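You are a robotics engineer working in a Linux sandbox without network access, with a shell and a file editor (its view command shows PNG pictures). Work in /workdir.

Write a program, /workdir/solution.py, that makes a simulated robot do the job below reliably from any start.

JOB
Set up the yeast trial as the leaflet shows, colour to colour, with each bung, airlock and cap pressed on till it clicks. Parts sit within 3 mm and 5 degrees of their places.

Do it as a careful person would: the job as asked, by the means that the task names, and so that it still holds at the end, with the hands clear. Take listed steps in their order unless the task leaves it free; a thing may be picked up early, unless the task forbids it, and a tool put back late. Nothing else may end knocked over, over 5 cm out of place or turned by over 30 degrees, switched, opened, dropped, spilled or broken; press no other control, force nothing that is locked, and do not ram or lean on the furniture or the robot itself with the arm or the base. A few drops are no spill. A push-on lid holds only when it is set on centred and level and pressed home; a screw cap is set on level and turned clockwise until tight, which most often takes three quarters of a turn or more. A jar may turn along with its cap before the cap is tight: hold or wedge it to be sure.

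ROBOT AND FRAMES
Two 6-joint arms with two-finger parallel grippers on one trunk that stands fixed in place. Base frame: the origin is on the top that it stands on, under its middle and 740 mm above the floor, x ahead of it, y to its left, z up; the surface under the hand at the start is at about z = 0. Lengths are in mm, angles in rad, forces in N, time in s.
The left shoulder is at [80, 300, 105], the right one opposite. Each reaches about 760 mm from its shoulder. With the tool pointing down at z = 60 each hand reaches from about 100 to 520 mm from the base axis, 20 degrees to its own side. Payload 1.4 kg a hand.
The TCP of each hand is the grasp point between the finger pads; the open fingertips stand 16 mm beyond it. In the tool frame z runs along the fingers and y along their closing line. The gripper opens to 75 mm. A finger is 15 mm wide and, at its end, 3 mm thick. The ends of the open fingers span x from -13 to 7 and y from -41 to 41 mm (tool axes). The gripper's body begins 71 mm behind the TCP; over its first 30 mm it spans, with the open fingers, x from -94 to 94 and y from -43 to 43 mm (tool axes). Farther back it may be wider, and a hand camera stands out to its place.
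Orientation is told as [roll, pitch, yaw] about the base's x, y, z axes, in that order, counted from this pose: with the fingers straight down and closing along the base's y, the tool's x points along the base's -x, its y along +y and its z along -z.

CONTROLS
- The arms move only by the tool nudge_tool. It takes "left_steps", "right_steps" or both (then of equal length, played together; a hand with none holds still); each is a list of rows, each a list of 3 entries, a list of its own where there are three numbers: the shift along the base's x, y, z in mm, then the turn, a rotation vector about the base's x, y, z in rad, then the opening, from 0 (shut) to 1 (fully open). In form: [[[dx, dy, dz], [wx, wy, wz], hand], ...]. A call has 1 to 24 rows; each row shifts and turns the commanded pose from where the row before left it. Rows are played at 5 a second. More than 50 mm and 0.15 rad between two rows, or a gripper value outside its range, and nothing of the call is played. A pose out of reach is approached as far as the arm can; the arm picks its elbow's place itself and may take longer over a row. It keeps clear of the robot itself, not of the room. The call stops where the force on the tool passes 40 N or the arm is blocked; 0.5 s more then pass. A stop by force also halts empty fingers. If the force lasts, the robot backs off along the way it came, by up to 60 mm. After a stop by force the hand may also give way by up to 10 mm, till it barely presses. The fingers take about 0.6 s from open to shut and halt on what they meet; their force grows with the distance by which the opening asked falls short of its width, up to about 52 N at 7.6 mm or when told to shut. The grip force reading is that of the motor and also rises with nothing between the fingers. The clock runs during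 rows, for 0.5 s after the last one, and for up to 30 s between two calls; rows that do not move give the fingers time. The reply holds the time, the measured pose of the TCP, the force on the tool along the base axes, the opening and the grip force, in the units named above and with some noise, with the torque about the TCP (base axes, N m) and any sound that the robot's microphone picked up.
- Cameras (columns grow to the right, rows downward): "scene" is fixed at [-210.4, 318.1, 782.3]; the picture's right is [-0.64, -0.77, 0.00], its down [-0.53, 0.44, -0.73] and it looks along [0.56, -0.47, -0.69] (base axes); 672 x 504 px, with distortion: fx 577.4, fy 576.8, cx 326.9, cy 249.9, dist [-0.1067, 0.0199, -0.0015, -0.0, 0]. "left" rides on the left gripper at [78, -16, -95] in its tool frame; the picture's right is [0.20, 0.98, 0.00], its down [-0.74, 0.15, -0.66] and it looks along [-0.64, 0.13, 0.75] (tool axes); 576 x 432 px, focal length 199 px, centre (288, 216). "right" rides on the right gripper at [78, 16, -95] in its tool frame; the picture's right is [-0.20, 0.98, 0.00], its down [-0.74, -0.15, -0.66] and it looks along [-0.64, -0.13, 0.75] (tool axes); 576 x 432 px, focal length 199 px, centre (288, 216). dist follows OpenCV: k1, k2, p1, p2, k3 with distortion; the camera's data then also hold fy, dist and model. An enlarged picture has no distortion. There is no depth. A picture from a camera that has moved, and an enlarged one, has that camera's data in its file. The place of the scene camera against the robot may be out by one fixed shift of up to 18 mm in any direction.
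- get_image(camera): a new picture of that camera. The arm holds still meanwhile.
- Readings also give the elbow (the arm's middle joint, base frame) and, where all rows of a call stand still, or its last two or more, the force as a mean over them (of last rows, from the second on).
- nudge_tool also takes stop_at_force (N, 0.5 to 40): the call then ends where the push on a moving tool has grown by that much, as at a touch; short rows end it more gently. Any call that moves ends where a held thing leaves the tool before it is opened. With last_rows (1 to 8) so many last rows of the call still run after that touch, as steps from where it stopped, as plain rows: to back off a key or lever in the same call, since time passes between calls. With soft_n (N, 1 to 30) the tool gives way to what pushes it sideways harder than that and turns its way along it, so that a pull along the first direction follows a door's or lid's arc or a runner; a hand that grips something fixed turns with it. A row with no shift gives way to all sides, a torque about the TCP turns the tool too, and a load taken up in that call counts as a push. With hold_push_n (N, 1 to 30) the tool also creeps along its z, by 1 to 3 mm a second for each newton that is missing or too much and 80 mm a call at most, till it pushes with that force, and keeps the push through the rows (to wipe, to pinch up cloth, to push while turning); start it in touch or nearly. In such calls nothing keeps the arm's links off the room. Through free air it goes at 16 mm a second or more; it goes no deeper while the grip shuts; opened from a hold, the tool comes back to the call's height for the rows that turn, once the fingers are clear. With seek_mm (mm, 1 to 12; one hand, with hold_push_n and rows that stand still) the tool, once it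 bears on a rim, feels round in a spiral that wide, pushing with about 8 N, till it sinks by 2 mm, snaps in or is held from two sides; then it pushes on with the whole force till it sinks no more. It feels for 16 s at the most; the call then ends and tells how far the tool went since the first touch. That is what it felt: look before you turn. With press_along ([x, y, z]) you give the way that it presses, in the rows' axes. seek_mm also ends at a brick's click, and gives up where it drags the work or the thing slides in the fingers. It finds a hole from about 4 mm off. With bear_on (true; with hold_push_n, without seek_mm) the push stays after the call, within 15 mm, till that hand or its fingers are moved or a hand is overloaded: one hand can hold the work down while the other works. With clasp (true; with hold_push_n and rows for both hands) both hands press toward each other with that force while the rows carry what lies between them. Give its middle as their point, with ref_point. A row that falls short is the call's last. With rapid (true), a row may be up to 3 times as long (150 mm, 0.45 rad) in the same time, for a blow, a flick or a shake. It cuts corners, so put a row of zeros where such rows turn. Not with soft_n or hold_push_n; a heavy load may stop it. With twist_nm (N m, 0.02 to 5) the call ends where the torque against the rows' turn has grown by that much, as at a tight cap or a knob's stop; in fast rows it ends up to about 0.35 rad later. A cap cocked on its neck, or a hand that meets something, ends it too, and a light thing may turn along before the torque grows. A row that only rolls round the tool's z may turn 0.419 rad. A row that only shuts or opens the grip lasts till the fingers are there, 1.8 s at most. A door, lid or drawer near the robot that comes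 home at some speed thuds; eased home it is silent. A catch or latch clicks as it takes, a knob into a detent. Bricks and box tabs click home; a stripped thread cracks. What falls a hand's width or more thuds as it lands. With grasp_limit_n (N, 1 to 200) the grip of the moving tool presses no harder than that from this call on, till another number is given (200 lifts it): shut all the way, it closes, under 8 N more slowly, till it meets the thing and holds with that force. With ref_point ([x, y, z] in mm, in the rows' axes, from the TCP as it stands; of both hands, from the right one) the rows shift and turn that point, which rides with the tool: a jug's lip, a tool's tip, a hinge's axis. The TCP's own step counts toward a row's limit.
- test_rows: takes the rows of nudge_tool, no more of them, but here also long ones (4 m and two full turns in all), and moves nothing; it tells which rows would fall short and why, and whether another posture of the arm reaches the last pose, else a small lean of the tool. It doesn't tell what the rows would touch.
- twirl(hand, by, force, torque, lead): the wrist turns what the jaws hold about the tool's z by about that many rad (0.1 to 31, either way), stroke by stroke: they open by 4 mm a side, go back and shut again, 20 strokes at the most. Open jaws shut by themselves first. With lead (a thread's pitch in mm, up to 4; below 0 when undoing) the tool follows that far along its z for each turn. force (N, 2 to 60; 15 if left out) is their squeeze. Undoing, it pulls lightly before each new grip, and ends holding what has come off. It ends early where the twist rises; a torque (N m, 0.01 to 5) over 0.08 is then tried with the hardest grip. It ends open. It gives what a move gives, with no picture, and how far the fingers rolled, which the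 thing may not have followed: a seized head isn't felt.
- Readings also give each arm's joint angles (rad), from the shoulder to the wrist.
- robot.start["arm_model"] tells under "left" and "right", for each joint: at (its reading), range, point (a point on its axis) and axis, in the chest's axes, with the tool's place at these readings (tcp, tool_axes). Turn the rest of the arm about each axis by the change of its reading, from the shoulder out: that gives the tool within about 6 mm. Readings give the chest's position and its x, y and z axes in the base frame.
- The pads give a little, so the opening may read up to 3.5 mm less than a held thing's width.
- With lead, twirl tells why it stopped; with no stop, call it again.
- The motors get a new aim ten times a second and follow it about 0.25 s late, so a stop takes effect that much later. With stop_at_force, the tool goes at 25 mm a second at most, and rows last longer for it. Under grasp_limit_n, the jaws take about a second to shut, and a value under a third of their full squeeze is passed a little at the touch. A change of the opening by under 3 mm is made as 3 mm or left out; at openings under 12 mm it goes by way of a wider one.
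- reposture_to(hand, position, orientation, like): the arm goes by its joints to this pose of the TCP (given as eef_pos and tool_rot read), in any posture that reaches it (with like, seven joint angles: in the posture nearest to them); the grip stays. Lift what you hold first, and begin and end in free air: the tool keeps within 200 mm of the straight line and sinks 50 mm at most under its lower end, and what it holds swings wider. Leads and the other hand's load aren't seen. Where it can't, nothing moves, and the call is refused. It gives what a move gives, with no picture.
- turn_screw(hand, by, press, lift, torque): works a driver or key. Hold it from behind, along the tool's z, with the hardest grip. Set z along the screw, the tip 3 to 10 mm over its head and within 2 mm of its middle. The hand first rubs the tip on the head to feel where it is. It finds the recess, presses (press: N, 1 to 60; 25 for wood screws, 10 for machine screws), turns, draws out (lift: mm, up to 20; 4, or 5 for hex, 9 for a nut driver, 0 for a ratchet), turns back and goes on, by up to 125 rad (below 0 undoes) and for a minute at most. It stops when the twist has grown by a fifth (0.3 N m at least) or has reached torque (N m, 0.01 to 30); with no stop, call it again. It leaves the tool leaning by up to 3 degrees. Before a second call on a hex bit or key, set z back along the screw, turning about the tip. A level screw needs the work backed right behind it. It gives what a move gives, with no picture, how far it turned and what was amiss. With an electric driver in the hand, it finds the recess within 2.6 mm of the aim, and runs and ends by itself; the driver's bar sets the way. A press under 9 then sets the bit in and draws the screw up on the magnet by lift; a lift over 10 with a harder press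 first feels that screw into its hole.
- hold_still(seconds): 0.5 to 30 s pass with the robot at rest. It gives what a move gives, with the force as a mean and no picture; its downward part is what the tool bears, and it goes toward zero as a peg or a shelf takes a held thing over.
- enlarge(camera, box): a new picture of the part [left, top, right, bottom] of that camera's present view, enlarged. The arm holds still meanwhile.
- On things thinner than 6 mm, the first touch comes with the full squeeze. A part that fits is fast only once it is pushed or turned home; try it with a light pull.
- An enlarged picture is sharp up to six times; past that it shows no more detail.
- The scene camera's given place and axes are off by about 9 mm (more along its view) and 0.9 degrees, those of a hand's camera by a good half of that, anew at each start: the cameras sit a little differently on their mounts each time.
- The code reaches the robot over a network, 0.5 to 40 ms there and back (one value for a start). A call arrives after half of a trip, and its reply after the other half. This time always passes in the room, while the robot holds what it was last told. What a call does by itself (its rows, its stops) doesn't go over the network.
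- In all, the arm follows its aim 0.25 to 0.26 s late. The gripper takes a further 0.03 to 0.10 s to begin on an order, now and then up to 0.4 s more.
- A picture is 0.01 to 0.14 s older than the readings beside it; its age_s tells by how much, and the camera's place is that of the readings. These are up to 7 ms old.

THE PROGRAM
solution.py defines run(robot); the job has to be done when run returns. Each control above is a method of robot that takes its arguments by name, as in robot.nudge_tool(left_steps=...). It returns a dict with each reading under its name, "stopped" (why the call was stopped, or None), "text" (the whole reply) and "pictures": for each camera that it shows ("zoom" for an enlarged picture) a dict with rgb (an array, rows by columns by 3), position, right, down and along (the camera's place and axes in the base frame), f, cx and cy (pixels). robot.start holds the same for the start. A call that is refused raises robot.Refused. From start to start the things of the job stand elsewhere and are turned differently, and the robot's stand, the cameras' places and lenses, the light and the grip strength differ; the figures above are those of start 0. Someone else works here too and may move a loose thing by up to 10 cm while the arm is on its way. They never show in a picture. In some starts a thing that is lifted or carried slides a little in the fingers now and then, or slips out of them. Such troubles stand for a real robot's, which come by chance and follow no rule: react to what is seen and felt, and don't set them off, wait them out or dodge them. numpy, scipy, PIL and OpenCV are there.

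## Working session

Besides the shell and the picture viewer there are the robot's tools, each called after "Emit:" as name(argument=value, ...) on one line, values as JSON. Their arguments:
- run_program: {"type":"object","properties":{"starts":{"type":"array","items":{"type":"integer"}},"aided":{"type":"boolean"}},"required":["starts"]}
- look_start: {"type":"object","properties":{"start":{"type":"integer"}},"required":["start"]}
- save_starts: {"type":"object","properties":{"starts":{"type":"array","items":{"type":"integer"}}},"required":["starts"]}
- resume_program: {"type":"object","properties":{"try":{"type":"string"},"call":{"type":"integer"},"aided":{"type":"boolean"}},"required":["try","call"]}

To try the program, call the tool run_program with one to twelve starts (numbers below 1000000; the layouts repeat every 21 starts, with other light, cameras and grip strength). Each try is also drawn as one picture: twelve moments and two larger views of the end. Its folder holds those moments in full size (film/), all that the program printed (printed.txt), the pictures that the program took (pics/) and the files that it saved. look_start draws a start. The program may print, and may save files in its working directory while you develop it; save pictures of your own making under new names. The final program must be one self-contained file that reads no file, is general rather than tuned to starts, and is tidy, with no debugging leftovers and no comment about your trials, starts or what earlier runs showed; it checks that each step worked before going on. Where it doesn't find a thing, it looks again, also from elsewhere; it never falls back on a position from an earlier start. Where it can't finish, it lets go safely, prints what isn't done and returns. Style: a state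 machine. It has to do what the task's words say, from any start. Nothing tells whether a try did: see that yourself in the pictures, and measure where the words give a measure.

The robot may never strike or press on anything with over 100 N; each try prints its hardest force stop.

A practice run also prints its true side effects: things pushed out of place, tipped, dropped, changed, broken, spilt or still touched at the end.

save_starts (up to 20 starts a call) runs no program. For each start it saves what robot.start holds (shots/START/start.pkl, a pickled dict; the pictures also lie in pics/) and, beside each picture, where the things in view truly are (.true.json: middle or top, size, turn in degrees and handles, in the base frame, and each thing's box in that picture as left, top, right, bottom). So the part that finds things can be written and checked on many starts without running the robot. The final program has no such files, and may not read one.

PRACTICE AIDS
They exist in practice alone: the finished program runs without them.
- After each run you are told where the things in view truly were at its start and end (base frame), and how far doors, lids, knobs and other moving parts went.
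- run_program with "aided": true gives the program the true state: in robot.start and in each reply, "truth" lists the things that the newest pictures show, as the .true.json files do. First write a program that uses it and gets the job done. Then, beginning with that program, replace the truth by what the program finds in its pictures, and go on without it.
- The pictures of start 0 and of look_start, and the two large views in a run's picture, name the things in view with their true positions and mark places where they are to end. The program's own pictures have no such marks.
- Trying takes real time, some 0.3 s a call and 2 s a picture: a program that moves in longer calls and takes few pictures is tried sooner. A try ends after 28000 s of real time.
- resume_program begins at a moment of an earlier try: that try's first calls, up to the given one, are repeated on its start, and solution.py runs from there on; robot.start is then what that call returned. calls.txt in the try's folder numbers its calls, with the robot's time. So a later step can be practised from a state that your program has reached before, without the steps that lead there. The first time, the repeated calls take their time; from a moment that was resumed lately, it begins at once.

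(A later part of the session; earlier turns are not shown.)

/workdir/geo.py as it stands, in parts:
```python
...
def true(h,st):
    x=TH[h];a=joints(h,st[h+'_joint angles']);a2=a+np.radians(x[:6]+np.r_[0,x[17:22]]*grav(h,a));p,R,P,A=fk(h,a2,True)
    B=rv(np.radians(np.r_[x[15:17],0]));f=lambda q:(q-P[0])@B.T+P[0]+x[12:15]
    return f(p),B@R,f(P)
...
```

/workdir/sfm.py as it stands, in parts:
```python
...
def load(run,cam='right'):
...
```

```bash
cd /workdir; d=$(ls -d runs/* | tail -1); head -c 6000 $d/printed.txt
```

```text
free p [396.74 298.13  57.98] F [ 1.72 -0.17 -0.25] tau [-0.04  0.05 -0.41 -0.33 -0.05 -0.03] dq [ 0.11 -0.06 -0.16 -0.59  0.27  0.52] None
30 p [398.89 298.3   30.44] F [-0.07 -0.01  1.02] tau [ 0.02 -0.27 -0.24 -0.02 -0.   -0.02] dq [ 0.11  0.08  0.13 -0.5   0.22  0.52] None
22 p [398.97 298.89  22.62] F [-0.58  0.16  1.61] tau [ 0.05 -0.42 -0.24  0.05  0.01 -0.  ] dq [ 0.    0.01  0.3  -0.7   0.27  0.4 ] None
18 p [399.11 298.38  19.58] F [-0.23 -0.2   1.35] tau [-0.09 -0.39 -0.31 -0.04 -0.1  -0.02] dq [ 0.11  0.17  0.33 -0.79  0.22  0.4 ] None
14 p [398.1  298.38  17.39] F [-4.03 -0.36 14.4 ] tau [-0.12 -4.09 -2.79 -0.09 -0.08 -0.03] dq [ 0.11  0.52  0.47 -1.39  0.22  0.4 ] None
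10 p [397.78 298.89  15.81] F [-8.23 -0.82 24.05] tau [-0.29 -6.73 -4.16  0.14 -0.16 -0.04] dq [ 0.    0.89  0.7  -1.99  0.27  0.4 ] None
6 p [397.57 298.89  13.63] F [-11.15  -0.45  29.28] tau [-0.14 -8.12 -4.67  0.37 -0.1  -0.05] dq [ 0.    1.22  0.81 -2.37  0.27  0.4 ] None
2 p [399.16 298.04  17.42] F [-11.15  -0.45  29.28] tau [-0.17 -8.31 -4.94  0.18 -0.11 -0.03] dq [ 0.17  2.3   1.42 -3.39  0.22  0.4 ] stopped in row 3 (left hand): the force on the tool passed its limit at 42 N (the readings are from after the stop); the commanded pose is now the measured one
ight_gripper_force: 0.1
right_joint angles: [0.005, 0.433, 0.0, 1.272, 1.426, 1.56, 0.01]
right_elbow: [191.1, -299.1, 345.0]
left joints allow a turn about the tool's z of: [2.094, -2.094]
chest position: [-0.0, -0.1, 105.2]
chest axes: [[1.0, 0.0, 0.0002], [0.0, 1.0, 0.0002], [-0.0002, -0.0002, 1.0]]
stops so far: 1, the hardest at 42 N
stopped in row 3 (left hand): the force on the tool passed its limit at 42 N (the readings are from after the stop); the commanded pose is now the measured one
up p [397.37 298.05  67.98] F [-0.02 -0.04 -1.32] tau [-0.01  0.38  0.39  0.07  0.    0.  ] dq [ 0.17  0.57  1.56 -2.82  0.22  0.4 ] None
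free p [396.42 296.62  69.92] F [-2.35 -0.11 -0.23] tau [-0.07  0.16  0.66  0.54 -0.11  0.11] dq [ 0.1   1.33  0.36 -1.43  1.03 -0.14] None
30 p [394.24 296.88  41.23] F [-0.32 -0.08  0.89] tau [-0.06 -0.22 -0.03  0.17 -0.04  0.07] dq [ 0.1   1.7  -0.03 -1.82  0.97 -0.03] None
22 p [394.17 297.56  33.25] F [0.14 0.06 0.84] tau [ 0.   -0.25 -0.17  0.05  0.03  0.03] dq [-0.01  1.66  0.01 -1.93  0.97 -0.03] None
18 p [394.31 296.88  29.83] F [-0.32 -0.02  1.01] tau [-0.06 -0.24 -0.02  0.2  -0.03  0.1 ] dq [ 0.1   1.74  0.03 -1.98  0.97 -0.03] None
14 p [394.81 297.52  25.89] F [-0.18  0.01  0.72] tau [ 0.   -0.18 -0.04  0.12  0.    0.03] dq [-0.01  1.72  0.1  -1.96  0.97 -0.03] None
10 p [395.03 297.5   22.1 ] F [-0.2   0.1   1.18] tau [ 0.04 -0.34 -0.13  0.14  0.02  0.02] dq [-0.01  1.77  0.09 -1.94  0.97 -0.03] None
6 p [395.18 297.49  17.31] F [-0.39 -0.27  1.14] tau [-0.13 -0.31 -0.07  0.18  0.01  0.06] dq [-0.01  1.66  0.06 -1.86  0.97 -0.03] None
2 p [394.65 297.53  15.63] F [ 2.86 -0.99  8.82] tau [-0.36 -2.99 -2.37 -0.03  0.02  0.06] dq [-0.01  1.96  0.14 -2.24  0.97 -0.03] None
-2 p [394.89 297.51  14.76] F [ 5.38 -2.2  16.63] tau [-0.68 -5.71 -4.54 -0.12 -0.07 -0.01] dq [-0.01  2.27  0.43 -2.72  0.97 -0.03] None
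-6 p [394.16 297.57  13.23] F [ 4.86 -1.57 20.65] tau [-0.48 -6.91 -5.04  0.3   0.12  0.09] dq [ 0.1   2.59  0.47 -3.14  0.74 -0.03] None
-10 p [392.98 297.31  11.89] F [ 4.15 -2.17 25.36] tau [-0.65 -8.32 -5.61  0.8   0.07  0.15] dq [ 0.22  2.8   0.67 -3.84  0.63 -0.03] None
up p [395.84 298.47  69.78] F [ 0.33 -0.32 -0.49] tau [-0.13  0.12 -0.03 -0.14 -0.1  -0.01] dq [-0.01  1.16  0.48 -1.72  0.63 -0.03] None
free p [394.18 298.83  37.89] F [ 1.97 -0.35  0.29] tau [-0.09 -0.16 -0.68 -0.42 -0.02 -0.02] dq [ 0.17  1.05  1.34 -3.7  -0.18  0.92] None
{'hold_push_n': 10} p [394.26 298.83  18.28] F [-2.45 -0.37  6.33] tau [-0.11 -1.71 -0.97  0.14 -0.07 -0.04] dq [ 0.17 -0.73 -1.87  1.62 -0.18  0.92] None
{'left_mean force': [-2.45, -0.37, 6.33], 'right_mean force': [0.11, 0.11, -0.1], "left joints allow a turn about the tool's z of": [2.094, -2.094], 'stops so far': '1, the hardest at 42 N'} 44.3
after p [394.26 298.83  18.28] F [-1.7  -0.37  7.49] tau [-0.1  -2.13 -1.58 -0.11 -0.08 -0.06] dq [ 0.17 -0.73 -1.87  1.62 -0.18  0.92] None
up20 p [395.55 299.25  35.59] F [ 0.15 -0.5  -1.37] tau [-0.12  0.43  0.38  0.08 -0.04 -0.06] dq [ 0.11 -0.78 -2.52  2.68 -0.18  0.8 ] None
down12 p [392.9  299.25  24.9 ] F [ 0.25 -0.32  1.15] tau [-0.07 -0.36 -0.42 -0.13 -0.03 -0.04] dq [ 0.11 -0.53 -2.37  1.87 -0.18  0.8 ] None
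{'hold_push_n': 25} p [390.91 298.92  18.38] F [-4.81 -0.37 15.43] tau [-0.16 -4.36 -2.94 -0.08 -0.09  0.  ] dq [ 0.17 -0.71 -3.92  3.76 -0.18  0.8 ] stopped in row 6 (left hand): the force on the tool passed its limit at 42 N (the readings are from after the stop); the commanded pose is now the measured one
{'left_mean force': [-4.81, -0.37, 15.43], 'right_mean force': [-0.11, 0.03, 0.03], "left joints allow a turn about the tool's z of": [2.094, -2.094], 'stops so far': '2, the hardest at 42 N', 'stopped in row 6 (left hand)': 'the force on the tool passed its limit at 42 N (the readings are from after the stop); the commanded pose is now the measured one'} 50.4
after p [390.01 299.26  18.92] F [ 1.46 -0.14  0.13] tau [-0.02 -0.16 -0.54 -0.34 -0.03 -0.05] dq [ 0.11 -0.53 -3.92  3.48 -0.18  0.8 ] None
up20 p [386.06 299.26  36.57] F [ 0.14 -0.15 -1.41] tau [-0.02  0.37  0.34  0.02 -0.   -0.03] dq [ 0.11 -0.03 -4.63  3.   -0.18  0.8 ] None
down12 p [384.25 298.94  27.23] F [-0.2  -0.02  0.87] tau [-0.03 -0.23 -0.17  0.   -0.01  0.02] dq [ 0.17  0.18 -4.18  2.05 -0.18  0.8 ] None
{'hold_push_n': 20, 'seek_mm': 3} p [392.57 296.    17.12] F [-3.55 -0.14  9.36] tau [-0.06 -2.48 -1.41  0.25 -0.04 -0.01] dq [ 0.57 -2.57 -3.95  4.74 -0.01  0.92] None
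{'left_mean force': [-3.55, -0.14, 9.36], 'right_mean force': [-0.04, -0.05, 0.0], "left joints allow a turn about the tool's z of": [2.094, -2.094], 'the left tool went since the first touch': [10.3, -2.5, 0.0], 'stops so far': '2, the hardest at 42 N'} 62.5
aft
```

```bash
cd /workdir && ls && cat src/kin.py && cat src/exp_base.py
```

```text
fit2.py
fit3.py
fitm.py
geo.py
geo2.py
kin0.py
mont.py
ovl.py
pics
runs
sfm.py
sfm2.py
shots
solution.py
src
start0
tmp
import numpy as np
from scipy.spatial.transform import Rotation as Rot
def rv(v): return Rot.from_rotvec(np.asarray(v,float)).as_matrix()
def logr(R): return Rot.from_matrix(R).as_rotvec()
def rx(a): c,s=np.cos(a),np.sin(a); return np.array([[1,0,0],[0,c,-s],[0,s,c]])
def ry(a): c,s=np.cos(a),np.sin(a); return np.array([[c,0,s],[0,1,0],[-s,0,c]])
def rz(a): c,s=np.cos(a),np.sin(a); return np.array([[c,-s,0],[s,c,0],[0,0,1]])
DOWN=np.diag([-1.,1,-1])
SIDE={'left':1,'right':-1}
def read_rot(r): return rz(r[2])@ry(r[1])@rx(r[0])@DOWN
def joints(hand,q):
    s=SIDE[hand]
    return np.array([-s*q[0],q[1],q[3]-np.pi/2,q[4],s*(q[5]-np.pi/2),-s*q[6]])
T0=np.array([[0,0,1.],[0,1,0],[-1,0,0]])
def fk(hand,a,full=False):
    p=np.array([60.,300*SIDE[hand],105.]);R=rz(a[0]);P=[p];A=[R[:,2]]
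    p=p+R@[20,0,0];R=R@ry(a[1]);P.append(p);A.append(R[:,1])
    p=p+R@[0,0,264];R=R@ry(a[2]);P.append(p);A.append(R[:,1])
    p=p+R@[245,0,60];R=R@ry(a[3]);P.append(p);A.append(R[:,1])
    p=p+R@[74,0,0];R=R@rz(a[4]);P.append(p);A.append(R[:,2])
    R=R@rx(a[5]);P.append(p);A.append(R[:,0])
    p=p+R@[166.25,0,-44];R=R@T0
    return (p,R,np.array(P),np.array(A)) if full else (p,R)
LO=np.array([-2.58,-1.536,-1.536,-1.536,-1.536,-2.059]);HI=np.array([2.58,2.059,1.4835,1.536,1.536,2.059])
def ik(hand,p,R):
    w=p-166.25*R[:,2]-44*R[:,0]-[60.,300*SIDE[hand],105.]
    a0=np.arctan2(w[1],w[0]);M=rz(-a0)@R@T0.T
    a4=np.arcsin(np.clip(M[1,0],-1,1));ph=np.arctan2(-M[2,0],M[0,0]);a5=np.arctan2(-M[1,2],M[1,1])
    r=np.hypot(w[0],w[1])-20-74*np.cos(ph);z=w[2]+74*np.sin(ph)
    L1,L2=264.,np.hypot(245,60);d=np.hypot(r,z)
    if d>L1+L2 or d<20: return None
    e1=np.arctan2(z,r)+np.arccos((L1*L1+d*d-L2*L2)/(2*L1*d))
    e2=np.arctan2(z-L1*np.sin(e1),r-L1*np.cos(e1))
    a1=np.pi/2-e1;a2=np.arctan2(60,245)-e2-a1
    return np.array([a0,a1,a2,ph-a1-a2,a4,a5])
def margin(a): return -1 if a is None else min((a-LO).min(),(HI-a).min())
def aim(yaw,tilt,side=0): return rz(yaw)@ry(-tilt)@rx(side)@DOWN
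import pickle,time
np.set_printoptions(precision=2,suppress=True,linewidth=200)
class Rig:
    def __init__(s,robot):
        s.r=robot;s.last=dict(robot.start);s.log=[]
        s.cmd={h:(np.array(s.last[h+'_eef_pos'],float),read_rot(s.last[h+'_tool_rot'])) for h in SIDE}
        s.grip={h:1.0 for h in SIDE}
    def take(s,r,tag=None):
        s.last.update({k:v for k,v in r.items() if k!='pictures'})
        s.log.append(dict(tag=tag,cmd=dict(s.cmd),r={k:v for k,v in r.items() if k!='pictures'},state={k:v for k,v in s.last.items() if k!='pictures'},cams={k:{a:b for a,b in v.items() if a!='rgb'} for k,v in r.get('pictures',{}).items()}))
        return r
    def pose(s,h): return np.array(s.last[h+'_eef_pos'],float),read_rot(s.last[h+'_tool_rot'])
    def go(s,h,p,R=None,grip=None,step=40,turn=0.14,rest=0,tag=None,**kw):
        p0,R0=s.cmd[h];p=np.array(p,float);R=R0 if R is None else R
        if grip is not None: s.grip[h]=grip
        d=p-p0;w=logr(R@R0.T);n=int(max(1,np.ceil(np.linalg.norm(d)/step),np.ceil(np.linalg.norm(w)/turn)))
        rows=[[(d/n).tolist(),(w/n).tolist(),s.grip[h]]]*n+[[[0,0,0],[0,0,0],s.grip[h]]]*rest
        s.cmd[h]=(p,R)
        for i in range(0,len(rows),24):
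            r=s.take(s.r.nudge_tool(**{h+'_steps':rows[i:i+24]},**kw),tag)
        return r
    def show(s,h,tag=''):
        p,R=s.pose(h);c,C=s.cmd[h]
        print(tag,'t',s.last['time_s'],'p',p,'err',p-c,np.degrees(logr(R@C.T)),'F',s.last[h+'_ft_force'],'g',s.last[h+'_grip_width'],s.last.get('stopped'))
    def pic(s,cam,tag=None): return s.take(s.r.get_image(camera=cam),tag)
    def zoom(s,cam,box,tag=None): return s.take(s.r.enlarge(camera=cam,box=[int(b) for b in box]),tag)
    def save(s): pickle.dump(s.log,open('log.pkl','wb'))
```

```bash
cd /workdir && cat sfm2.py && cat fitm.py && cat fit3.py
```

```text
from sfm import *
for run in sys.argv[1:]:
    V=[]
    for h in ('right','left'):
        W=load(run,h)
        for v in W: v['h']=h
        feats(W);V+=W
    T=tracks(V);print(len(T));A=anchors(V)
    P,R,cnt,X,cov=ba(V,T,A)
    for v,p,r,c,s in zip(V,P,R,cnt,cov): v.update(tp=p,tR=r,cnt=c,cov=s);[v.pop(k) for k in('img','d')]
    pickle.dump((V,X),open(run+'/sfm.pkl','wb'))
import sys,pickle,numpy as np
sys.path.insert(0,'/workdir/src')
from kin import *
np.set_printoptions(precision=2,suppress=True,linewidth=220)
def skew(v): return np.array([[0,-v[2],v[1]],[v[2],0,-v[0]],[-v[1],v[0],0]])
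def grav(h,a):
    p,R,P,A=fk(h,a,True)
    ms=[(1,1.5,(P[1]+P[2])/2),(2,1.0,(P[2]+P[3])/2),(3,0.45,P[4]+R[:,2]*0),(4,0.4,P[4]+R[:,2]*20),(5,0.7,P[4]+R[:,2]*75),(5,0.08,p+R@[70,16,-100])]
    return np.array([sum(A[j]@np.cross((c-P[j])/1000,[0,0,-9.81*m]) for k,m,c in ms if k>=j) for j in range(6)])
def rows(V,h='right'):
    out=[];prev=None
    for v in V:
        a=joints(h,v['st'][h+'_joint angles']);p,R,P,A=fk(h,a,True)
        J=np.array([np.r_[np.cross(A[j],v['p']-P[j]),A[j]] for j in range(6)]).T
        ac=ik(h,*v['cmd'][h])
        e=np.r_[v['tp']-v['p'],logr(v['tR']@v['R'].T)]
        out.append(dict(a=a,J=J,e=e,tau=grav(h,a),mv=np.zeros(6) if prev is None else a-prev,lag=ac-a,R=R,p=v['p'],cnt=v['cnt'],cov=v['cov'],P=P,A=A));prev=a
    return [o for o in out if o['cnt']>80]
def blocks(o):
    J=o['J'];R=o['R'];B={}
    B['off']=J*np.radians(1)
    B['mount_p']=np.r_[R,np.zeros((3,3))];B['mount_r']=np.r_[np.zeros((3,3)),R]*np.radians(1)
    B['base_p']=np.r_[np.eye(3),np.zeros((3,3))];B['base_r']=np.r_[-skew(o['p']-o['P'][0]),np.eye(3)][:,:2]*np.radians(1)
    B['scale']=np.r_[o['p']-o['P'][0],0,0,0][:,None]/100
    B['comp']=(J*o['tau'])[:,1:]*np.radians(1)
    B['lash_g']=(J*np.tanh(o['tau']/0.05))[:,3:]*np.radians(1)
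    B['lash_m']=J*np.sign(o['mv'])*np.radians(1)
    B['gain']=J*o['a']*np.radians(1)
    B['lag']=J*o['lag']
    B['sin']=J*np.sin(o['a'])*np.radians(1);B['cos']=J*np.cos(o['a'])*np.radians(1)
    return B
def fit(O,names,show=True):
    W=np.array([1/.5]*3+[1/np.radians(.08)]*3)
    A=np.concatenate([np.hstack([blocks(o)[n] for n in names])*W[:,None] for o in O]);b=np.concatenate([o['e']*W for o in O])
    x=np.linalg.solve(A.T@A+np.eye(A.shape[1])/25,A.T@b);res=(b-A@x).reshape(-1,6)/W
    print(names,'rms',res[:,:3].std(0),np.degrees(res[:,3:].std(0)))
    k=0
    if show:
      for n in names:
        m=blocks(O[0])[n].shape[1];print('    ',n,x[k:k+m],end='');k+=m
      print()
    return res
if __name__=='__main__':
  for run in sys.argv[1:]:
    V,X=pickle.load(open(run+'/sfm.pkl','rb'));O=rows(V);print(run,len(O),np.median([o['cov'] for o in O],0)*[1,1,1,57,57,57])
    base=['off','mount_p','mount_r','base_p','base_r','scale']
    fit(O,base);fit(O,base+['comp']);fit(O,base+['comp','lash_g']);fit(O,base+['comp','lash_g','lash_m']);r=fit(O,base+['comp','lash_g','lash_m','gain','lag'])
from fitm import *
def rfit(O,names):
    W=np.array([1/.5]*3+[1/np.radians(.08)]*3)
    A=np.concatenate([np.hstack([blocks(o)[n] for n in names])*W[:,None] for o in O]);b=np.concatenate([o['e']*W for o in O]);w=np.ones(len(b))
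    for it in range(20):
        x=np.linalg.solve(A.T@(A*w[:,None])+np.eye(A.shape[1])/9,A.T@(b*w));r=b-A@x;w=np.repeat(1/(1+(r.reshape(-1,6)**2).mean(1)/2),6)
    k=0
    for n in names:
        m=blocks(O[0])[n].shape[1];print('  ',n,x[k:k+m],end='');k+=m
    print()
    return r.reshape(-1,6)/W
for h in ('right','left'):
  for run in sys.argv[1:]:
    V,X=pickle.load(open(run+'/sfm.pkl','rb'));O=rows([v for v in V if v['h']==h],h);O=[o for o in O if o['cov'][:3].max()<1.0];print(h,run,len(O))
    r=rfit(O,['off','mount_p','mount_r','base_p','base_r','scale','comp','lash_m'])
    print('   med',np.median(abs(r),0)*[1,1,1,57,57,57])
    for o,e in zip(O,r):
        if np.linalg.norm(e[:3])>2 or np.linalg.norm(e[3:])>0.007: print('      ',o['cnt'],e*[1,1,1,57,57,57],'dq',np.degrees(np.linalg.solve(o['J'],e)),'a',o['a'],'tau',o['tau'][1:])
```

View /workdir/start0/pics/000_scene.png

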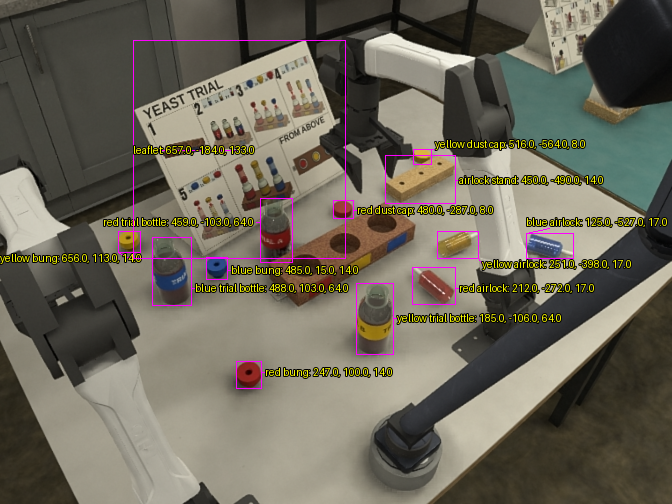

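```bash
cd /workdir && cat sfm.py && cat src/e5.py && ls runs shots/0/pics && python3 -c "
import json
d=json.load(open('shots/0/pics/000_scene.true.json'))
print(json.dumps(d)[:2500])"
```

```text
import sys,pickle,glob,json,cv2,numpy as np
sys.path.insert(0,'/workdir/src')
from kin import *
import scipy.sparse as sp, scipy.sparse.linalg as spl
np.set_printoptions(precision=2,suppress=True,linewidth=200)
def load(run,cam='right'):
    log=pickle.load(open(run+'/log.pkl','rb'))
    files=sorted(glob.glob(run+f'/pics/*_{cam}.png'))[1:]
    L=[l for l in log if cam in l['cams']]
    assert len(L)==len(files),(len(L),len(files))
    V=[]
    for l,f in zip(L,files):
        c=l['cams'][cam]
        V.append(dict(img=cv2.imread(f),p=c['position'],R=Rot.from_matrix(np.array([c['right'],c['down'],c['along']]).T).as_matrix(),st=l['state'],cmd=l['cmd'],f=c['f'],truth=l['r'].get('truth')))
    return V
def feats(V):
    st=np.array([cv2.cvtColor(v['img'],cv2.COLOR_BGR2GRAY) for v in V])
    m=(np.percentile(st,75,axis=0)<62).astype(np.uint8)
    m=cv2.morphologyEx(m,cv2.MORPH_CLOSE,np.ones((15,15)));m=cv2.dilate(m,np.ones((13,13)))
    cv2.imwrite('tmp/mask.png',m*255)
    sift=cv2.SIFT_create(2500,contrastThreshold=0.015,enable_precise_upscale=True)
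    for v,g in zip(V,st):
        k,d=sift.detectAndCompute(g,(1-m)*255)
        v['uv']=np.array([x.pt for x in k]);d=np.sqrt(d/d.sum(1,keepdims=True));v['d']=d.astype(np.float32)
        v['x']=(v['uv']+0.5-[288,216])/v['f']
def tracks(V):
    par={}
    def find(a):
        while par.setdefault(a,a)!=a: par[a]=par[par[a]];a=par[a]
        return a
    for i in range(len(V)):
        for j in range(i):
            a,b=V[i],V[j]
            if a['R'][:,2]@b['R'][:,2]<0.5: continue
            S=a['d']@b['d'].T;k=S.argmax(1);s1=S[np.arange(len(S)),k];back=S.argmax(0)
            S[np.arange(len(S)),k]=0;s2=S.max(1)
            ok=(np.sqrt(np.maximum(2-2*s1,0))<0.75*np.sqrt(2-2*s2))&(back[k]==np.arange(len(S)))
            ia=np.nonzero(ok)[0];ib=k[ia]
            if len(ia)<25: continue
            E,inl=cv2.findEssentialMat(a['x'][ia],b['x'][ib],np.eye(3),cv2.RANSAC,0.999,0.7/199)
            if inl is None or inl.sum()<25: continue
            for u,w in zip(ia[inl[:,0]>0],ib[inl[:,0]>0]): par[find((i,u))]=find((j,w))
    T={}
    for a in list(par): T.setdefault(find(a),[]).append(a)
    return [t for t in T.values() if len(t)>=4 and len({a[0] for a in t})==len(t)]
def skew(v):
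    S=np.zeros(v.shape[:-1]+(3,3));S[...,0,1]=-v[...,2];S[...,0,2]=v[...,1];S[...,1,0]=v[...,2];S[...,1,2]=-v[...,0];S[...,2,0]=-v[...,1];S[...,2,1]=v[...,0];return S
def anchors(V):
    out=[]
    for i,v in enumerate(V):
        hsv=cv2.cvtColor(v['img'],cv2.COLOR_BGR2HSV)
        for t in v['truth']:
            if 'cap' not in t['name'] and 'bung' not in t['name']: continue
            X=np.array(t['centre'])+[0,0,4 if 'bung' in t['name'] else 0];c=v['R'].T@(X-v['p'])
            if c[2]<50: continue
            uv=c[:2]/c[2]*199.1+[288,216];H=hsv[...,0].astype(int)
            m={'red':(H<7)|(H>172),'yellow':(H>17)&(H<30),'blue':(H>100)&(H<120)}[t['name'].split()[0]]&(hsv[...,1]>170)
            n,lab,st,cen=cv2.connectedComponentsWithStats(m.astype(np.uint8))
            r=20*199/c[2]
            for k in range(1,n):
                if np.linalg.norm(cen[k]-uv)<25 and 0.5<st[k,4]/(np.pi*r*r)<1.3 and st[k,4]>0.65*st[k,2]*st[k,3] and st[k,0]>0 and st[k,1]>0 and st[k,0]+st[k,2]<576: out.append((i,X,(cen[k]+.5-[288,216])/199.1))
    return out
def ba(V,T,A):
    n=len(V);P=np.array([v['p'] for v in V]);R=np.array([v['R'] for v in V]);P0=P.copy();R0=R.copy()
    vi=np.array([a[0] for t in T for a in t]);pi=np.array([k for k,t in enumerate(T) for a in t]);x=np.array([V[a[0]]['x'][a[1]] for t in T for a in t])
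    m=len(T)
    d=np.einsum('nij,nj->ni',R[vi],np.c_[x,np.ones(len(x))]);d/=np.linalg.norm(d,axis=1)[:,None]
    M=np.eye(3)-d[:,:,None]*d[:,None];H=np.zeros((m,3,3));b=np.zeros((m,3));np.add.at(H,pi,M);np.add.at(b,pi,np.einsum('nij,nj->ni',M,P[vi]))
    X=np.linalg.solve(H+1e-6*np.eye(3),b[...,None])[...,0]
    dep=np.einsum('ni,ni->n',X[pi]-P[vi],d);bad=np.zeros(m,bool);bad[pi[dep<60]]=True
    for k in np.nonzero(bad)[0]: j=np.nonzero(pi==k)[0][0];X[k]=P[vi[j]]+d[j]*1500
    na=len(A);vi=np.r_[vi,[a[0] for a in A]];pi=np.r_[pi,m+np.arange(na)];x=np.r_[x,[a[2] for a in A]];X=np.r_[X,[a[1] for a in A]];m+=na
    K=np.zeros(2)
    for it in range(40):
        c=np.einsum('nji,nj->ni',R[vi],X[pi]-P[vi]);z=np.maximum(c[:,2],20);u=c[:,:2]/z[:,None];r2=(u*u).sum(1)[:,None]
        e=(u*(1+K[0]+K[1]*r2)-x)*199.1;en=np.linalg.norm(e,axis=1);sc=max(0.5,10*0.8**it);w=1/(1+(en/sc)**2);w[c[:,2]<20]=0
        Jc=np.zeros((len(u),2,3));Jc[:,0,0]=Jc[:,1,1]=1/z;Jc[:,:,2]=-u/z[:,None];Jc*=199.1
        Jx=Jc@R[vi].transpose(0,2,1);Jp=np.concatenate([-Jx,Jx@skew(X[pi]-P[vi])],2);Jk=np.stack([u,u*r2],2)*199.1*(it>15)
        N=len(u);rows=np.arange(2*N).reshape(N,2,1);sw=np.sqrt(w)[:,None,None]
        def mk(J,cols,nc): return sp.csr_matrix(((J*sw).ravel(),(np.broadcast_to(rows,J.shape).ravel(),np.broadcast_to(cols,J.shape).ravel())),shape=(2*N,nc))
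        Jcam=sp.hstack([mk(Jp,vi[:,None,None]*6+np.arange(6),6*n),mk(Jk,np.arange(2),2)]).tocsr();Jpt=mk(Jx,pi[:,None,None]*3+np.arange(3),3*m);ew=(e*sw[:,0]).ravel()
        Hp=np.zeros((m,3,3));np.add.at(Hp,pi,w[:,None,None]*Jx.transpose(0,2,1)@Jx);Hp+=np.eye(3)*(1e-7+1e-4*np.trace(Hp,axis1=1,axis2=2))[:,None,None];Hp[m-na:]+=np.eye(3)*1e6
        Hi=sp.bsr_matrix((np.linalg.inv(Hp),np.arange(m),np.arange(m+1))).tocsr()
        W=(Jcam.T@Jpt).tocsr();pw=np.r_[np.tile([1/100**2]*3+[1/0.5**2]*3,n),1,1]
        dev=np.r_[np.c_[P-P0,Rot.from_matrix(R@R0.transpose(0,2,1)).as_rotvec()].ravel(),K]
        S=(Jcam.T@Jcam-W@Hi@W.T).toarray()+np.diag(pw);gp=Jpt.T@ew
        dc=-np.linalg.solve(S,Jcam.T@ew-W@(Hi@gp)+pw*dev);dx=-Hi@(gp+W.T@dc)
        K+=dc[-2:];dc=dc[:-2].reshape(n,6);P+=dc[:,:3];R=Rot.from_rotvec(dc[:,3:]).as_matrix()@R;X+=dx.reshape(m,3)
    print('med',np.median(en),'inl',(en<1).mean(),'anch',na,np.median(en[-na:]),'K',K*100)
    cnt=np.bincount(vi[en<1],minlength=n);cov=np.sqrt(np.diag(np.linalg.inv(S)))[:-2].reshape(n,6)*0.3
    return P,R,cnt,X,cov
if __name__=='__main__':
    for run in sys.argv[1:]:
        V=load(run);feats(V);T=tracks(V);print(len(T));A=anchors(V)
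        P,R,cnt,X,cov=ba(V,T,A)
        for v,p,r,c,s in zip(V,P,R,cnt,cov): v.update(tp=p,tR=r,cnt=c,cov=s);[v.pop(k) for k in('img','d')]
        pickle.dump((V,X),open(run+'/sfm.pkl','wb'))
        for v in V[:14]:
            t=v['R'].T@(np.array(v['st']['right_eef_pos'])-v['p'])
            print(v['cnt'],joints('right',v['st']['right_joint angles']),'cam',v['tp']-v['p'],'tcp',v['tp']+v['tR']@t-v['st']['right_eef_pos'],np.degrees(logr(v['tR']@v['R'].T)))
def run(robot):
    g=Rig(robot);h='left'
    def line(tag):
        a=joints(h,g.last[h+'_joint angles']);p,R,P,A=fk(h,a,True);J=np.array([np.r_[np.cross(A[j],p-P[j])/1000,A[j]] for j in range(6)]).T
        F=np.r_[g.last.get(h+'_mean force',g.last[h+'_ft_force']),g.last[h+'_moment']]
        print(tag,'p',p,'F',F[:3],'tau',J.T@F,'dq',np.degrees(ik(h,*g.cmd[h])-a),g.last['stopped'])
    for tilt,side,yaw in ((30,0,0),(10,20,50)):
        R=aim(np.radians(yaw),np.radians(tilt),np.radians(side))
        g.go(h,[400,300,60],R,grip=0,rest=2);line('free')
        for z in (30,22,18,14,10,6,2,-2,-6,-10):
            r=g.go(h,[400,300,z],step=2,rest=3);line(z)
            if r['stopped']: print(r['text'][-500:]);break
        g.go(h,[400,300,60],rest=3);line('up')
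    R=aim(0,np.radians(30));g.go(h,[400,300,30],R,rest=2);line('free')
    z=[[0,0,0],[0,0,0],0]
    for kw in (dict(hold_push_n=10),dict(hold_push_n=25),dict(hold_push_n=20,seek_mm=3)):
        r=g.take(robot.nudge_tool(left_steps=[z]*12,press_along=[0,0,-1],**kw));line(kw);print({k:v for k,v in r.items() if k not in robot.start},r['time_s'])
        r=g.go(h,g.cmd[h][0],rest=3);line('after')
        r=g.go(h,g.cmd[h][0]+[0,0,20],rest=3);line('up20');r=g.go(h,g.cmd[h][0]-[0,0,12],rest=3);line('down12')
    g.go(h,g.cmd[h][0]+[0,0,80])
    g.save()
runs:
002_start0
003_start0
004_start0
004_start21
004_start42
005_start12
005_start14
005_start17
005_start2
006_start14
007_start14

shots/0/pics:
000_left.json
000_left.png
000_left.true.json
000_right.json
000_right.png
000_right.true.json
000_scene.json
000_scene.png
000_scene.true.json
{"time_s": 0.0, "things": [{"name": "red trial bottle", "centre": [459.0, -103.0, 64.0], "size": [56.0, 56.0, 128.0], "yaw": -155.0, "tilt": 0, "foot_top_z": [0.0, 128.0], "box": [260, 198, 292, 262]}, {"name": "yellow trial bottle", "centre": [185.0, -106.0, 64.0], "size": [56.0, 56.0, 128.0], "yaw": 137.0, "tilt": 0, "foot_top_z": [0.0, 128.0], "box": [356, 283, 393, 354]}, {"name": "blue trial bottle", "centre": [488.0, 103.0, 64.0], "size": [56.0, 56.0, 128.0], "yaw": 128.0, "tilt": 0, "foot_top_z": [0.0, 128.0], "box": [152, 237, 191, 305]}, {"name": "red bung", "centre": [247.0, 100.0, 14.0], "size": [38.0, 38.0, 28.0], "yaw": 168.0, "tilt": 0, "foot_top_z": [0.0, 28.0], "box": [236, 361, 261, 388]}, {"name": "red airlock", "centre": [212.0, -272.0, 17.0], "size": [34.0, 34.0, 88.0], "yaw": -2.0, "tilt": 90, "foot_top_z": [0.0, 34.0], "box": [412, 267, 455, 304]}, {"name": "red dust cap", "centre": [480.0, -287.0, 8.0], "size": [41.0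, 41.0, 16.0], "yaw": -167.0, "tilt": 0, "foot_top_z": [0.0, 16.0], "box": [333, 200, 353, 218]}, {"name": "yellow bung", "centre": [656.0, 113.0, 14.0], "size": [38.0, 38.0, 28.0], "yaw": -74.0, "tilt": 0, "foot_top_z": [0.0, 28.0], "box": [118, 231, 140, 252]}, {"name": "yellow airlock", "centre": [251.0, -398.0, 17.0], "size": [34.0, 34.0, 88.0], "yaw": -98.0, "tilt": 90, "foot_top_z": [0.0, 34.0], "box": [437, 231, 478, 258]}, {"name": "yellow dust cap", "centre": [516.0, -564.0, 8.0], "size": [41.0, 41.0, 16.0], "yaw": 90.0, "tilt": 0, "foot_top_z": [0.0, 16.0], "box": [413, 149, 431, 164]}, {"name": "blue bung", "centre": [485.0, 15.0, 14.0], "size": [38.0, 38.0, 28.0], "yaw": -36.0, "tilt": 0, "foot_top_z": [0.0, 28.0], "box": [206, 257, 227, 279]}, {"name": "blue airlock", "centre": [125.0, -527.0, 17.0], "size": [34.0, 34.0, 88.0], "yaw": -154.0, "tilt": 90, "foot_top_z": [0.0, 34.0], "box": [526, 233, 573, 258]}, {"name": "airlock stand", "centre": [450.0, -490.0, 14.0], "size": [170.0, 50.0, 28.0], "yaw": -90.0, "tilt": 0, "foot_top_z": [0.0, 28.0], "box": [385, 155, 455, 203]}, {"name": "leaflet", "centre": [657.0, -184.0, 133.0], "size": [420.0, 193.0, 265.0], "yaw": -84.0, "tilt": 0, "foot_top_z": [0.0, 265.0], "box": [133, 40, 345, 258]}]}
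```

```bash
cd /workdir && cat geo2.py ovl.py | head -120; ls tmp | head -80; cat src/e4.py
```

```text
from fitm import *
import cv2,glob
run='runs/006_start14'
log=pickle.load(open(run+'/log.pkl','rb'));L=[l for l in log if l['tag']=='geo'];F=sorted(glob.glob(run+'/pics/*zoom.png'))[6:]
out=[]
for l,f in zip(L,F):
    c=l['cams']['zoom'];st=l['state'];Rc=np.array([c['right'],c['down'],c['along']]).T;pc=c['position']
    p,R=fk('right',joints('right',st['right_joint angles']));img=cv2.imread(f);img=(255*(img/255.)**0.55).astype(np.uint8)
    v=R.T@(pc-p);ax=0 if abs(v[1])>abs(v[0]) else 1
    S=3;u,w=np.meshgrid(np.arange(-140*S,120*S)/S,np.arange(-150*S,40*S)/S);Q=np.zeros(u.shape+(3,));Q[...,ax]=u;Q[...,2]=w
    C=((Q@R.T+p)-pc)@Rc;m=C[...,:2]/C[...,2:]*c['f']+[c['cx']-.5,c['cy']-.5]
    o=cv2.remap(img,m[...,0].astype('f4'),m[...,1].astype('f4'),cv2.INTER_CUBIC)
    for k in range(-140,120,20): cv2.line(o,((k+140)*S,0),((k+140)*S,o.shape[0]),(0,255,255) if k==0 else (0,140,0),1);cv2.putText(o,str(k),((k+140)*S-14,14),0,.45,(0,0,255),1)
    for k in range(-140,40,20): cv2.line(o,(0,(k+150)*S),(o.shape[1],(k+150)*S),(0,255,255) if k==0 else (0,140,0),1);cv2.putText(o,str(k),(0,(k+150)*S),0,.45,(0,0,255),1)
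    print('xy'[ax],v,st['right_grip_width']);out.append(o)
cv2.imwrite('tmp/a.png',np.vstack([np.hstack([out[0],out[2]]),np.hstack([out[3],out[5]])]))
import sys,pickle,glob,cv2,numpy as np,json
sys.path.insert(0,'/workdir/src')
from kin import *
from scipy.optimize import least_squares
np.set_printoptions(precision=2,suppress=True,linewidth=200)
def cam(f):
    c=json.load(open(f[:-4]+'.json'));return np.array(c['position']),np.array([c['right'],c['down'],c['along']]).T,c['f'],np.array([c['cx'],c['cy']])
def proj(c,X): Y=(X-c[0])@c[1];return Y[...,:2]/Y[...,2:]*c[2]+c[3]
F=sorted(glob.glob('runs/006_start14/pics/*zoom.png'));F0=sorted(glob.glob('runs/002_start0/pics/*zoom.png'))
def circ(c,base,R,r,z,n=720): t=np.linspace(0,2*np.pi,n);return proj(c,base+np.c_[r*np.cos(t),r*np.sin(t),z+0*t]@R.T)
def fit(f,base,R,circles,pts,fixed):
    c=cam(f);names=[k for k in circles]
    def unpack(x):
        d={k:list(v) for k,v in circles.items()};i=2
        for k in names:
            for j in (0,1):
                if (k,j) not in fixed: d[k][j]=x[i];i+=1
        return d
    x0=[0,0]+[circles[k][j] for k in names for j in (0,1) if (k,j) not in fixed]
    def res(x):
        d=unpack(x);o=[]
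        for k in names:
            P=circ(c,np.array(base,float),R,*d[k],n=2000)+x[:2];m=P.mean(0)
            for p in pts[k]: j=np.argmin(((P-p)**2).sum(1));t=P[min(j+1,1999)]-P[max(j-1,0)];t/=np.linalg.norm(t);o.append(np.cross(np.r_[t,0],np.r_[p-P[j],0])[2])
        return np.r_[o,0.02*(np.array(x[2:])-x0[2:])]
    k=names[0];x0[:2]=np.mean(pts[k],0)-circ(c,np.array(base,float),R,*circles[k]).mean(0)
    s=least_squares(res,x0,diff_step=1e-3);print({k:np.round(v,1).tolist() for k,v in unpack(s.x).items()},np.abs(s.fun).max())
I=np.eye(3)
fit(F[0],[296,-161,0],I,dict(top=(17,128),inner=(13,128),labtop=(28.2,80),lab=(28.2,45),foot=(28,3),neck=(17,104)),dict(top=[(233,52),(353,52),(293,16),(293,86)],inner=[(248,52),(339,52),(293,25),(293,77)],labtop=[(290,245),(230,233),(350,232)],lab=[(288,344),(230,331),(345,331)],foot=[(286,446),(215,422),(355,423)],neck=[(290,143),(250,133),(330,133)]),{('top',1),('inner',1),('labtop',0),('lab',0),('foot',0),('neck',0)})
fit(F[1],[249,87,0],I,dict(top=(19,28),ch=(7,28),hole=(5,26),low=(19,14),foot=(11,0)),dict(top=[(61,128),(376,100),(215,228),(120,210),(330,186)],ch=[(163,110),(273,104),(218,68)],hole=[(178,122),(259,118),(218,90),(218,151)],low=[(228,308),(120,285),(330,275)],foot=[(228,338),(175,322),(300,314)]),{('top',1),('ch',1),('low',0),('foot',1)})
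fit(F[3],[492,-248,0],I,dict(top=(19.5,16),sh=(20.5,14.5),foot=(20.5,0)),dict(top=[(198,70),(198,236),(48,155),(349,155)],sh=[(39,165),(358,165),(198,249)],foot=[(198,344),(100,324),(300,323)]),{('top',1),('foot',1)})
s=np.array([np.cos(np.radians(118)),np.sin(np.radians(118)),0]);R=np.array([[0,0,1.],np.cross(-s,[0,0,1]),-s]).T
fit(F[2],np.array([228,-286,17])+44*s,R,dict(tip=(3,0),root=(4.5,20),sh=(17,28),top=(17,88)),dict(tip=[(186,342),(217,344),(202,329),(201,356)],root=[(238,253),(222,260),(253,264)],sh=[(160,245),(175,290),(270,323),(320,287)],top=[(305,26),(260,48),(360,42),(398,100)]),{('tip',1),('sh',0),('top',0)})
a.png
b.png
c.png
mask.png
def run(robot):
    g=Rig(robot);h='right';sc=robot.start['pictures']['scene']
    def zoom_at(X,half,tag):
        c=np.array([sc['right'],sc['down'],sc['along']])@(np.array(X,float)-sc['position']);u=c[:2]/c[2];u=u*(1-0.1067*(u@u))*sc['f']+[sc['cx'],sc['cy']];r=half/c[2]*sc['f']
        g.zoom('scene',[max(0,u[0]-r*4/3),max(0,u[1]-r),min(672,u[0]+r*4/3),min(504,u[1]+r)],tag)
    for X,hf in (([296,-161,64],75),([249,87,14],30),([228,-286,17],50),([492,-248,8],30),([450,-490,14],70),([375,-185,20],130)): zoom_at(X,hf,'part')
    g.go(h,g.cmd[h][0]+[0,0,40],aim(0,np.radians(12)))
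    g.go(h,[380,-300,230],aim(0,np.radians(25)))
    p=np.array([380,-150,240.])
    for ax in (1,0):
        best=None
        for sg in (1,-1):
          for an in np.linspace(0,6.28,100):
            v=sc['position']-p+[0,0,-40];v/=np.linalg.norm(v);b=np.cross(v,[0,0,1]);b/=np.linalg.norm(b);z=rv(v*an)@b
            R=np.array([np.cross(sg*v,z),sg*v,z]).T if ax==1 else np.array([sg*v,np.cross(z,sg*v),z]).T
            m=margin(ik(h,p,R))
            if z[2]<-.2 and (best is None or m>best[0]): best=(m,R)
        print(best[0])
        for gr in (1,0.5,0):
            g.go(h,p,best[1],grip=gr,rest=6);g.show(h);zoom_at(p+best[1]@[-20,0,-50],95,'geo')
        g.go(h,[380,-300,230],aim(0,np.radians(25)))
    g.save()
```

```bash
cd /workdir && ls runs/005_start14/pics | head -30; python3 mont.py tmp/a.png 3 576 runs/005_start14/pics/0{05,10,15,20,25,30}_*.png 2>&1 | tail -3; ls runs/006_start14/pics; cat mont.py
```

```text
000_left.json
000_left.png
000_right.json
000_right.png
000_scene.json
000_scene.png
004_right.json
004_right.png
007_right.json
007_right.png
009_right.json
009_right.png
012_right.json
012_right.png
014_right.json
014_right.png
017_right.json
017_right.png
019_right.json
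019_right.png
022_right.json
022_right.png
024_right.json
024_right.png
027_right.json
027_right.png
029_right.json
029_right.png
031_right.json
031_right.png
    fp = builtins.open(filename, "rb")
FileNotFoundError: [Errno 2] No such file or directory: 'runs/005_start14/pics/005_*.png'
000_left.json
000_left.png
000_right.json
000_right.png
000_scene.json
000_scene.png
001_zoom.json
001_zoom.png
002_zoom.json
002_zoom.png
003_zoom.json
003_zoom.png
004_zoom.json
004_zoom.png
005_zoom.json
005_zoom.png
006_zoom.json
006_zoom.png
011_zoom.json
011_zoom.png
013_zoom.json
013_zoom.png
015_zoom.json
015_zoom.png
019_zoom.json
019_zoom.png
022_zoom.json
022_zoom.png
024_zoom.json
024_zoom.png
import sys
from PIL import Image
def mont(files,out,cols,w=None):
    ims=[Image.open(f).convert('RGB') for f in files]
    if w: ims=[i.resize((w,int(i.height*w/i.width)),Image.LANCZOS) for i in ims]
    W=max(i.width for i in ims);H=max(i.height for i in ims)
    rows=(len(ims)+cols-1)//cols
    M=Image.new('RGB',(W*cols,H*rows))
    for k,i in enumerate(ims): M.paste(i,((k%cols)*W,(k//cols)*H))
    M.save(out)
if __name__=='__main__':
    mont(sys.argv[4:],sys.argv[1],int(sys.argv[2]),int(sys.argv[3]))
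```

```bash
cd /workdir && python3 mont.py tmp/a.png 3 576 $(ls runs/005_start14/pics/*right.png | sed -n '2p;8p;14p;20p;30p;40p'); python3 mont.py tmp/b.png 3 576 runs/006_start14/pics/00[1-6]_zoom.png
```

```text
(no output)
```

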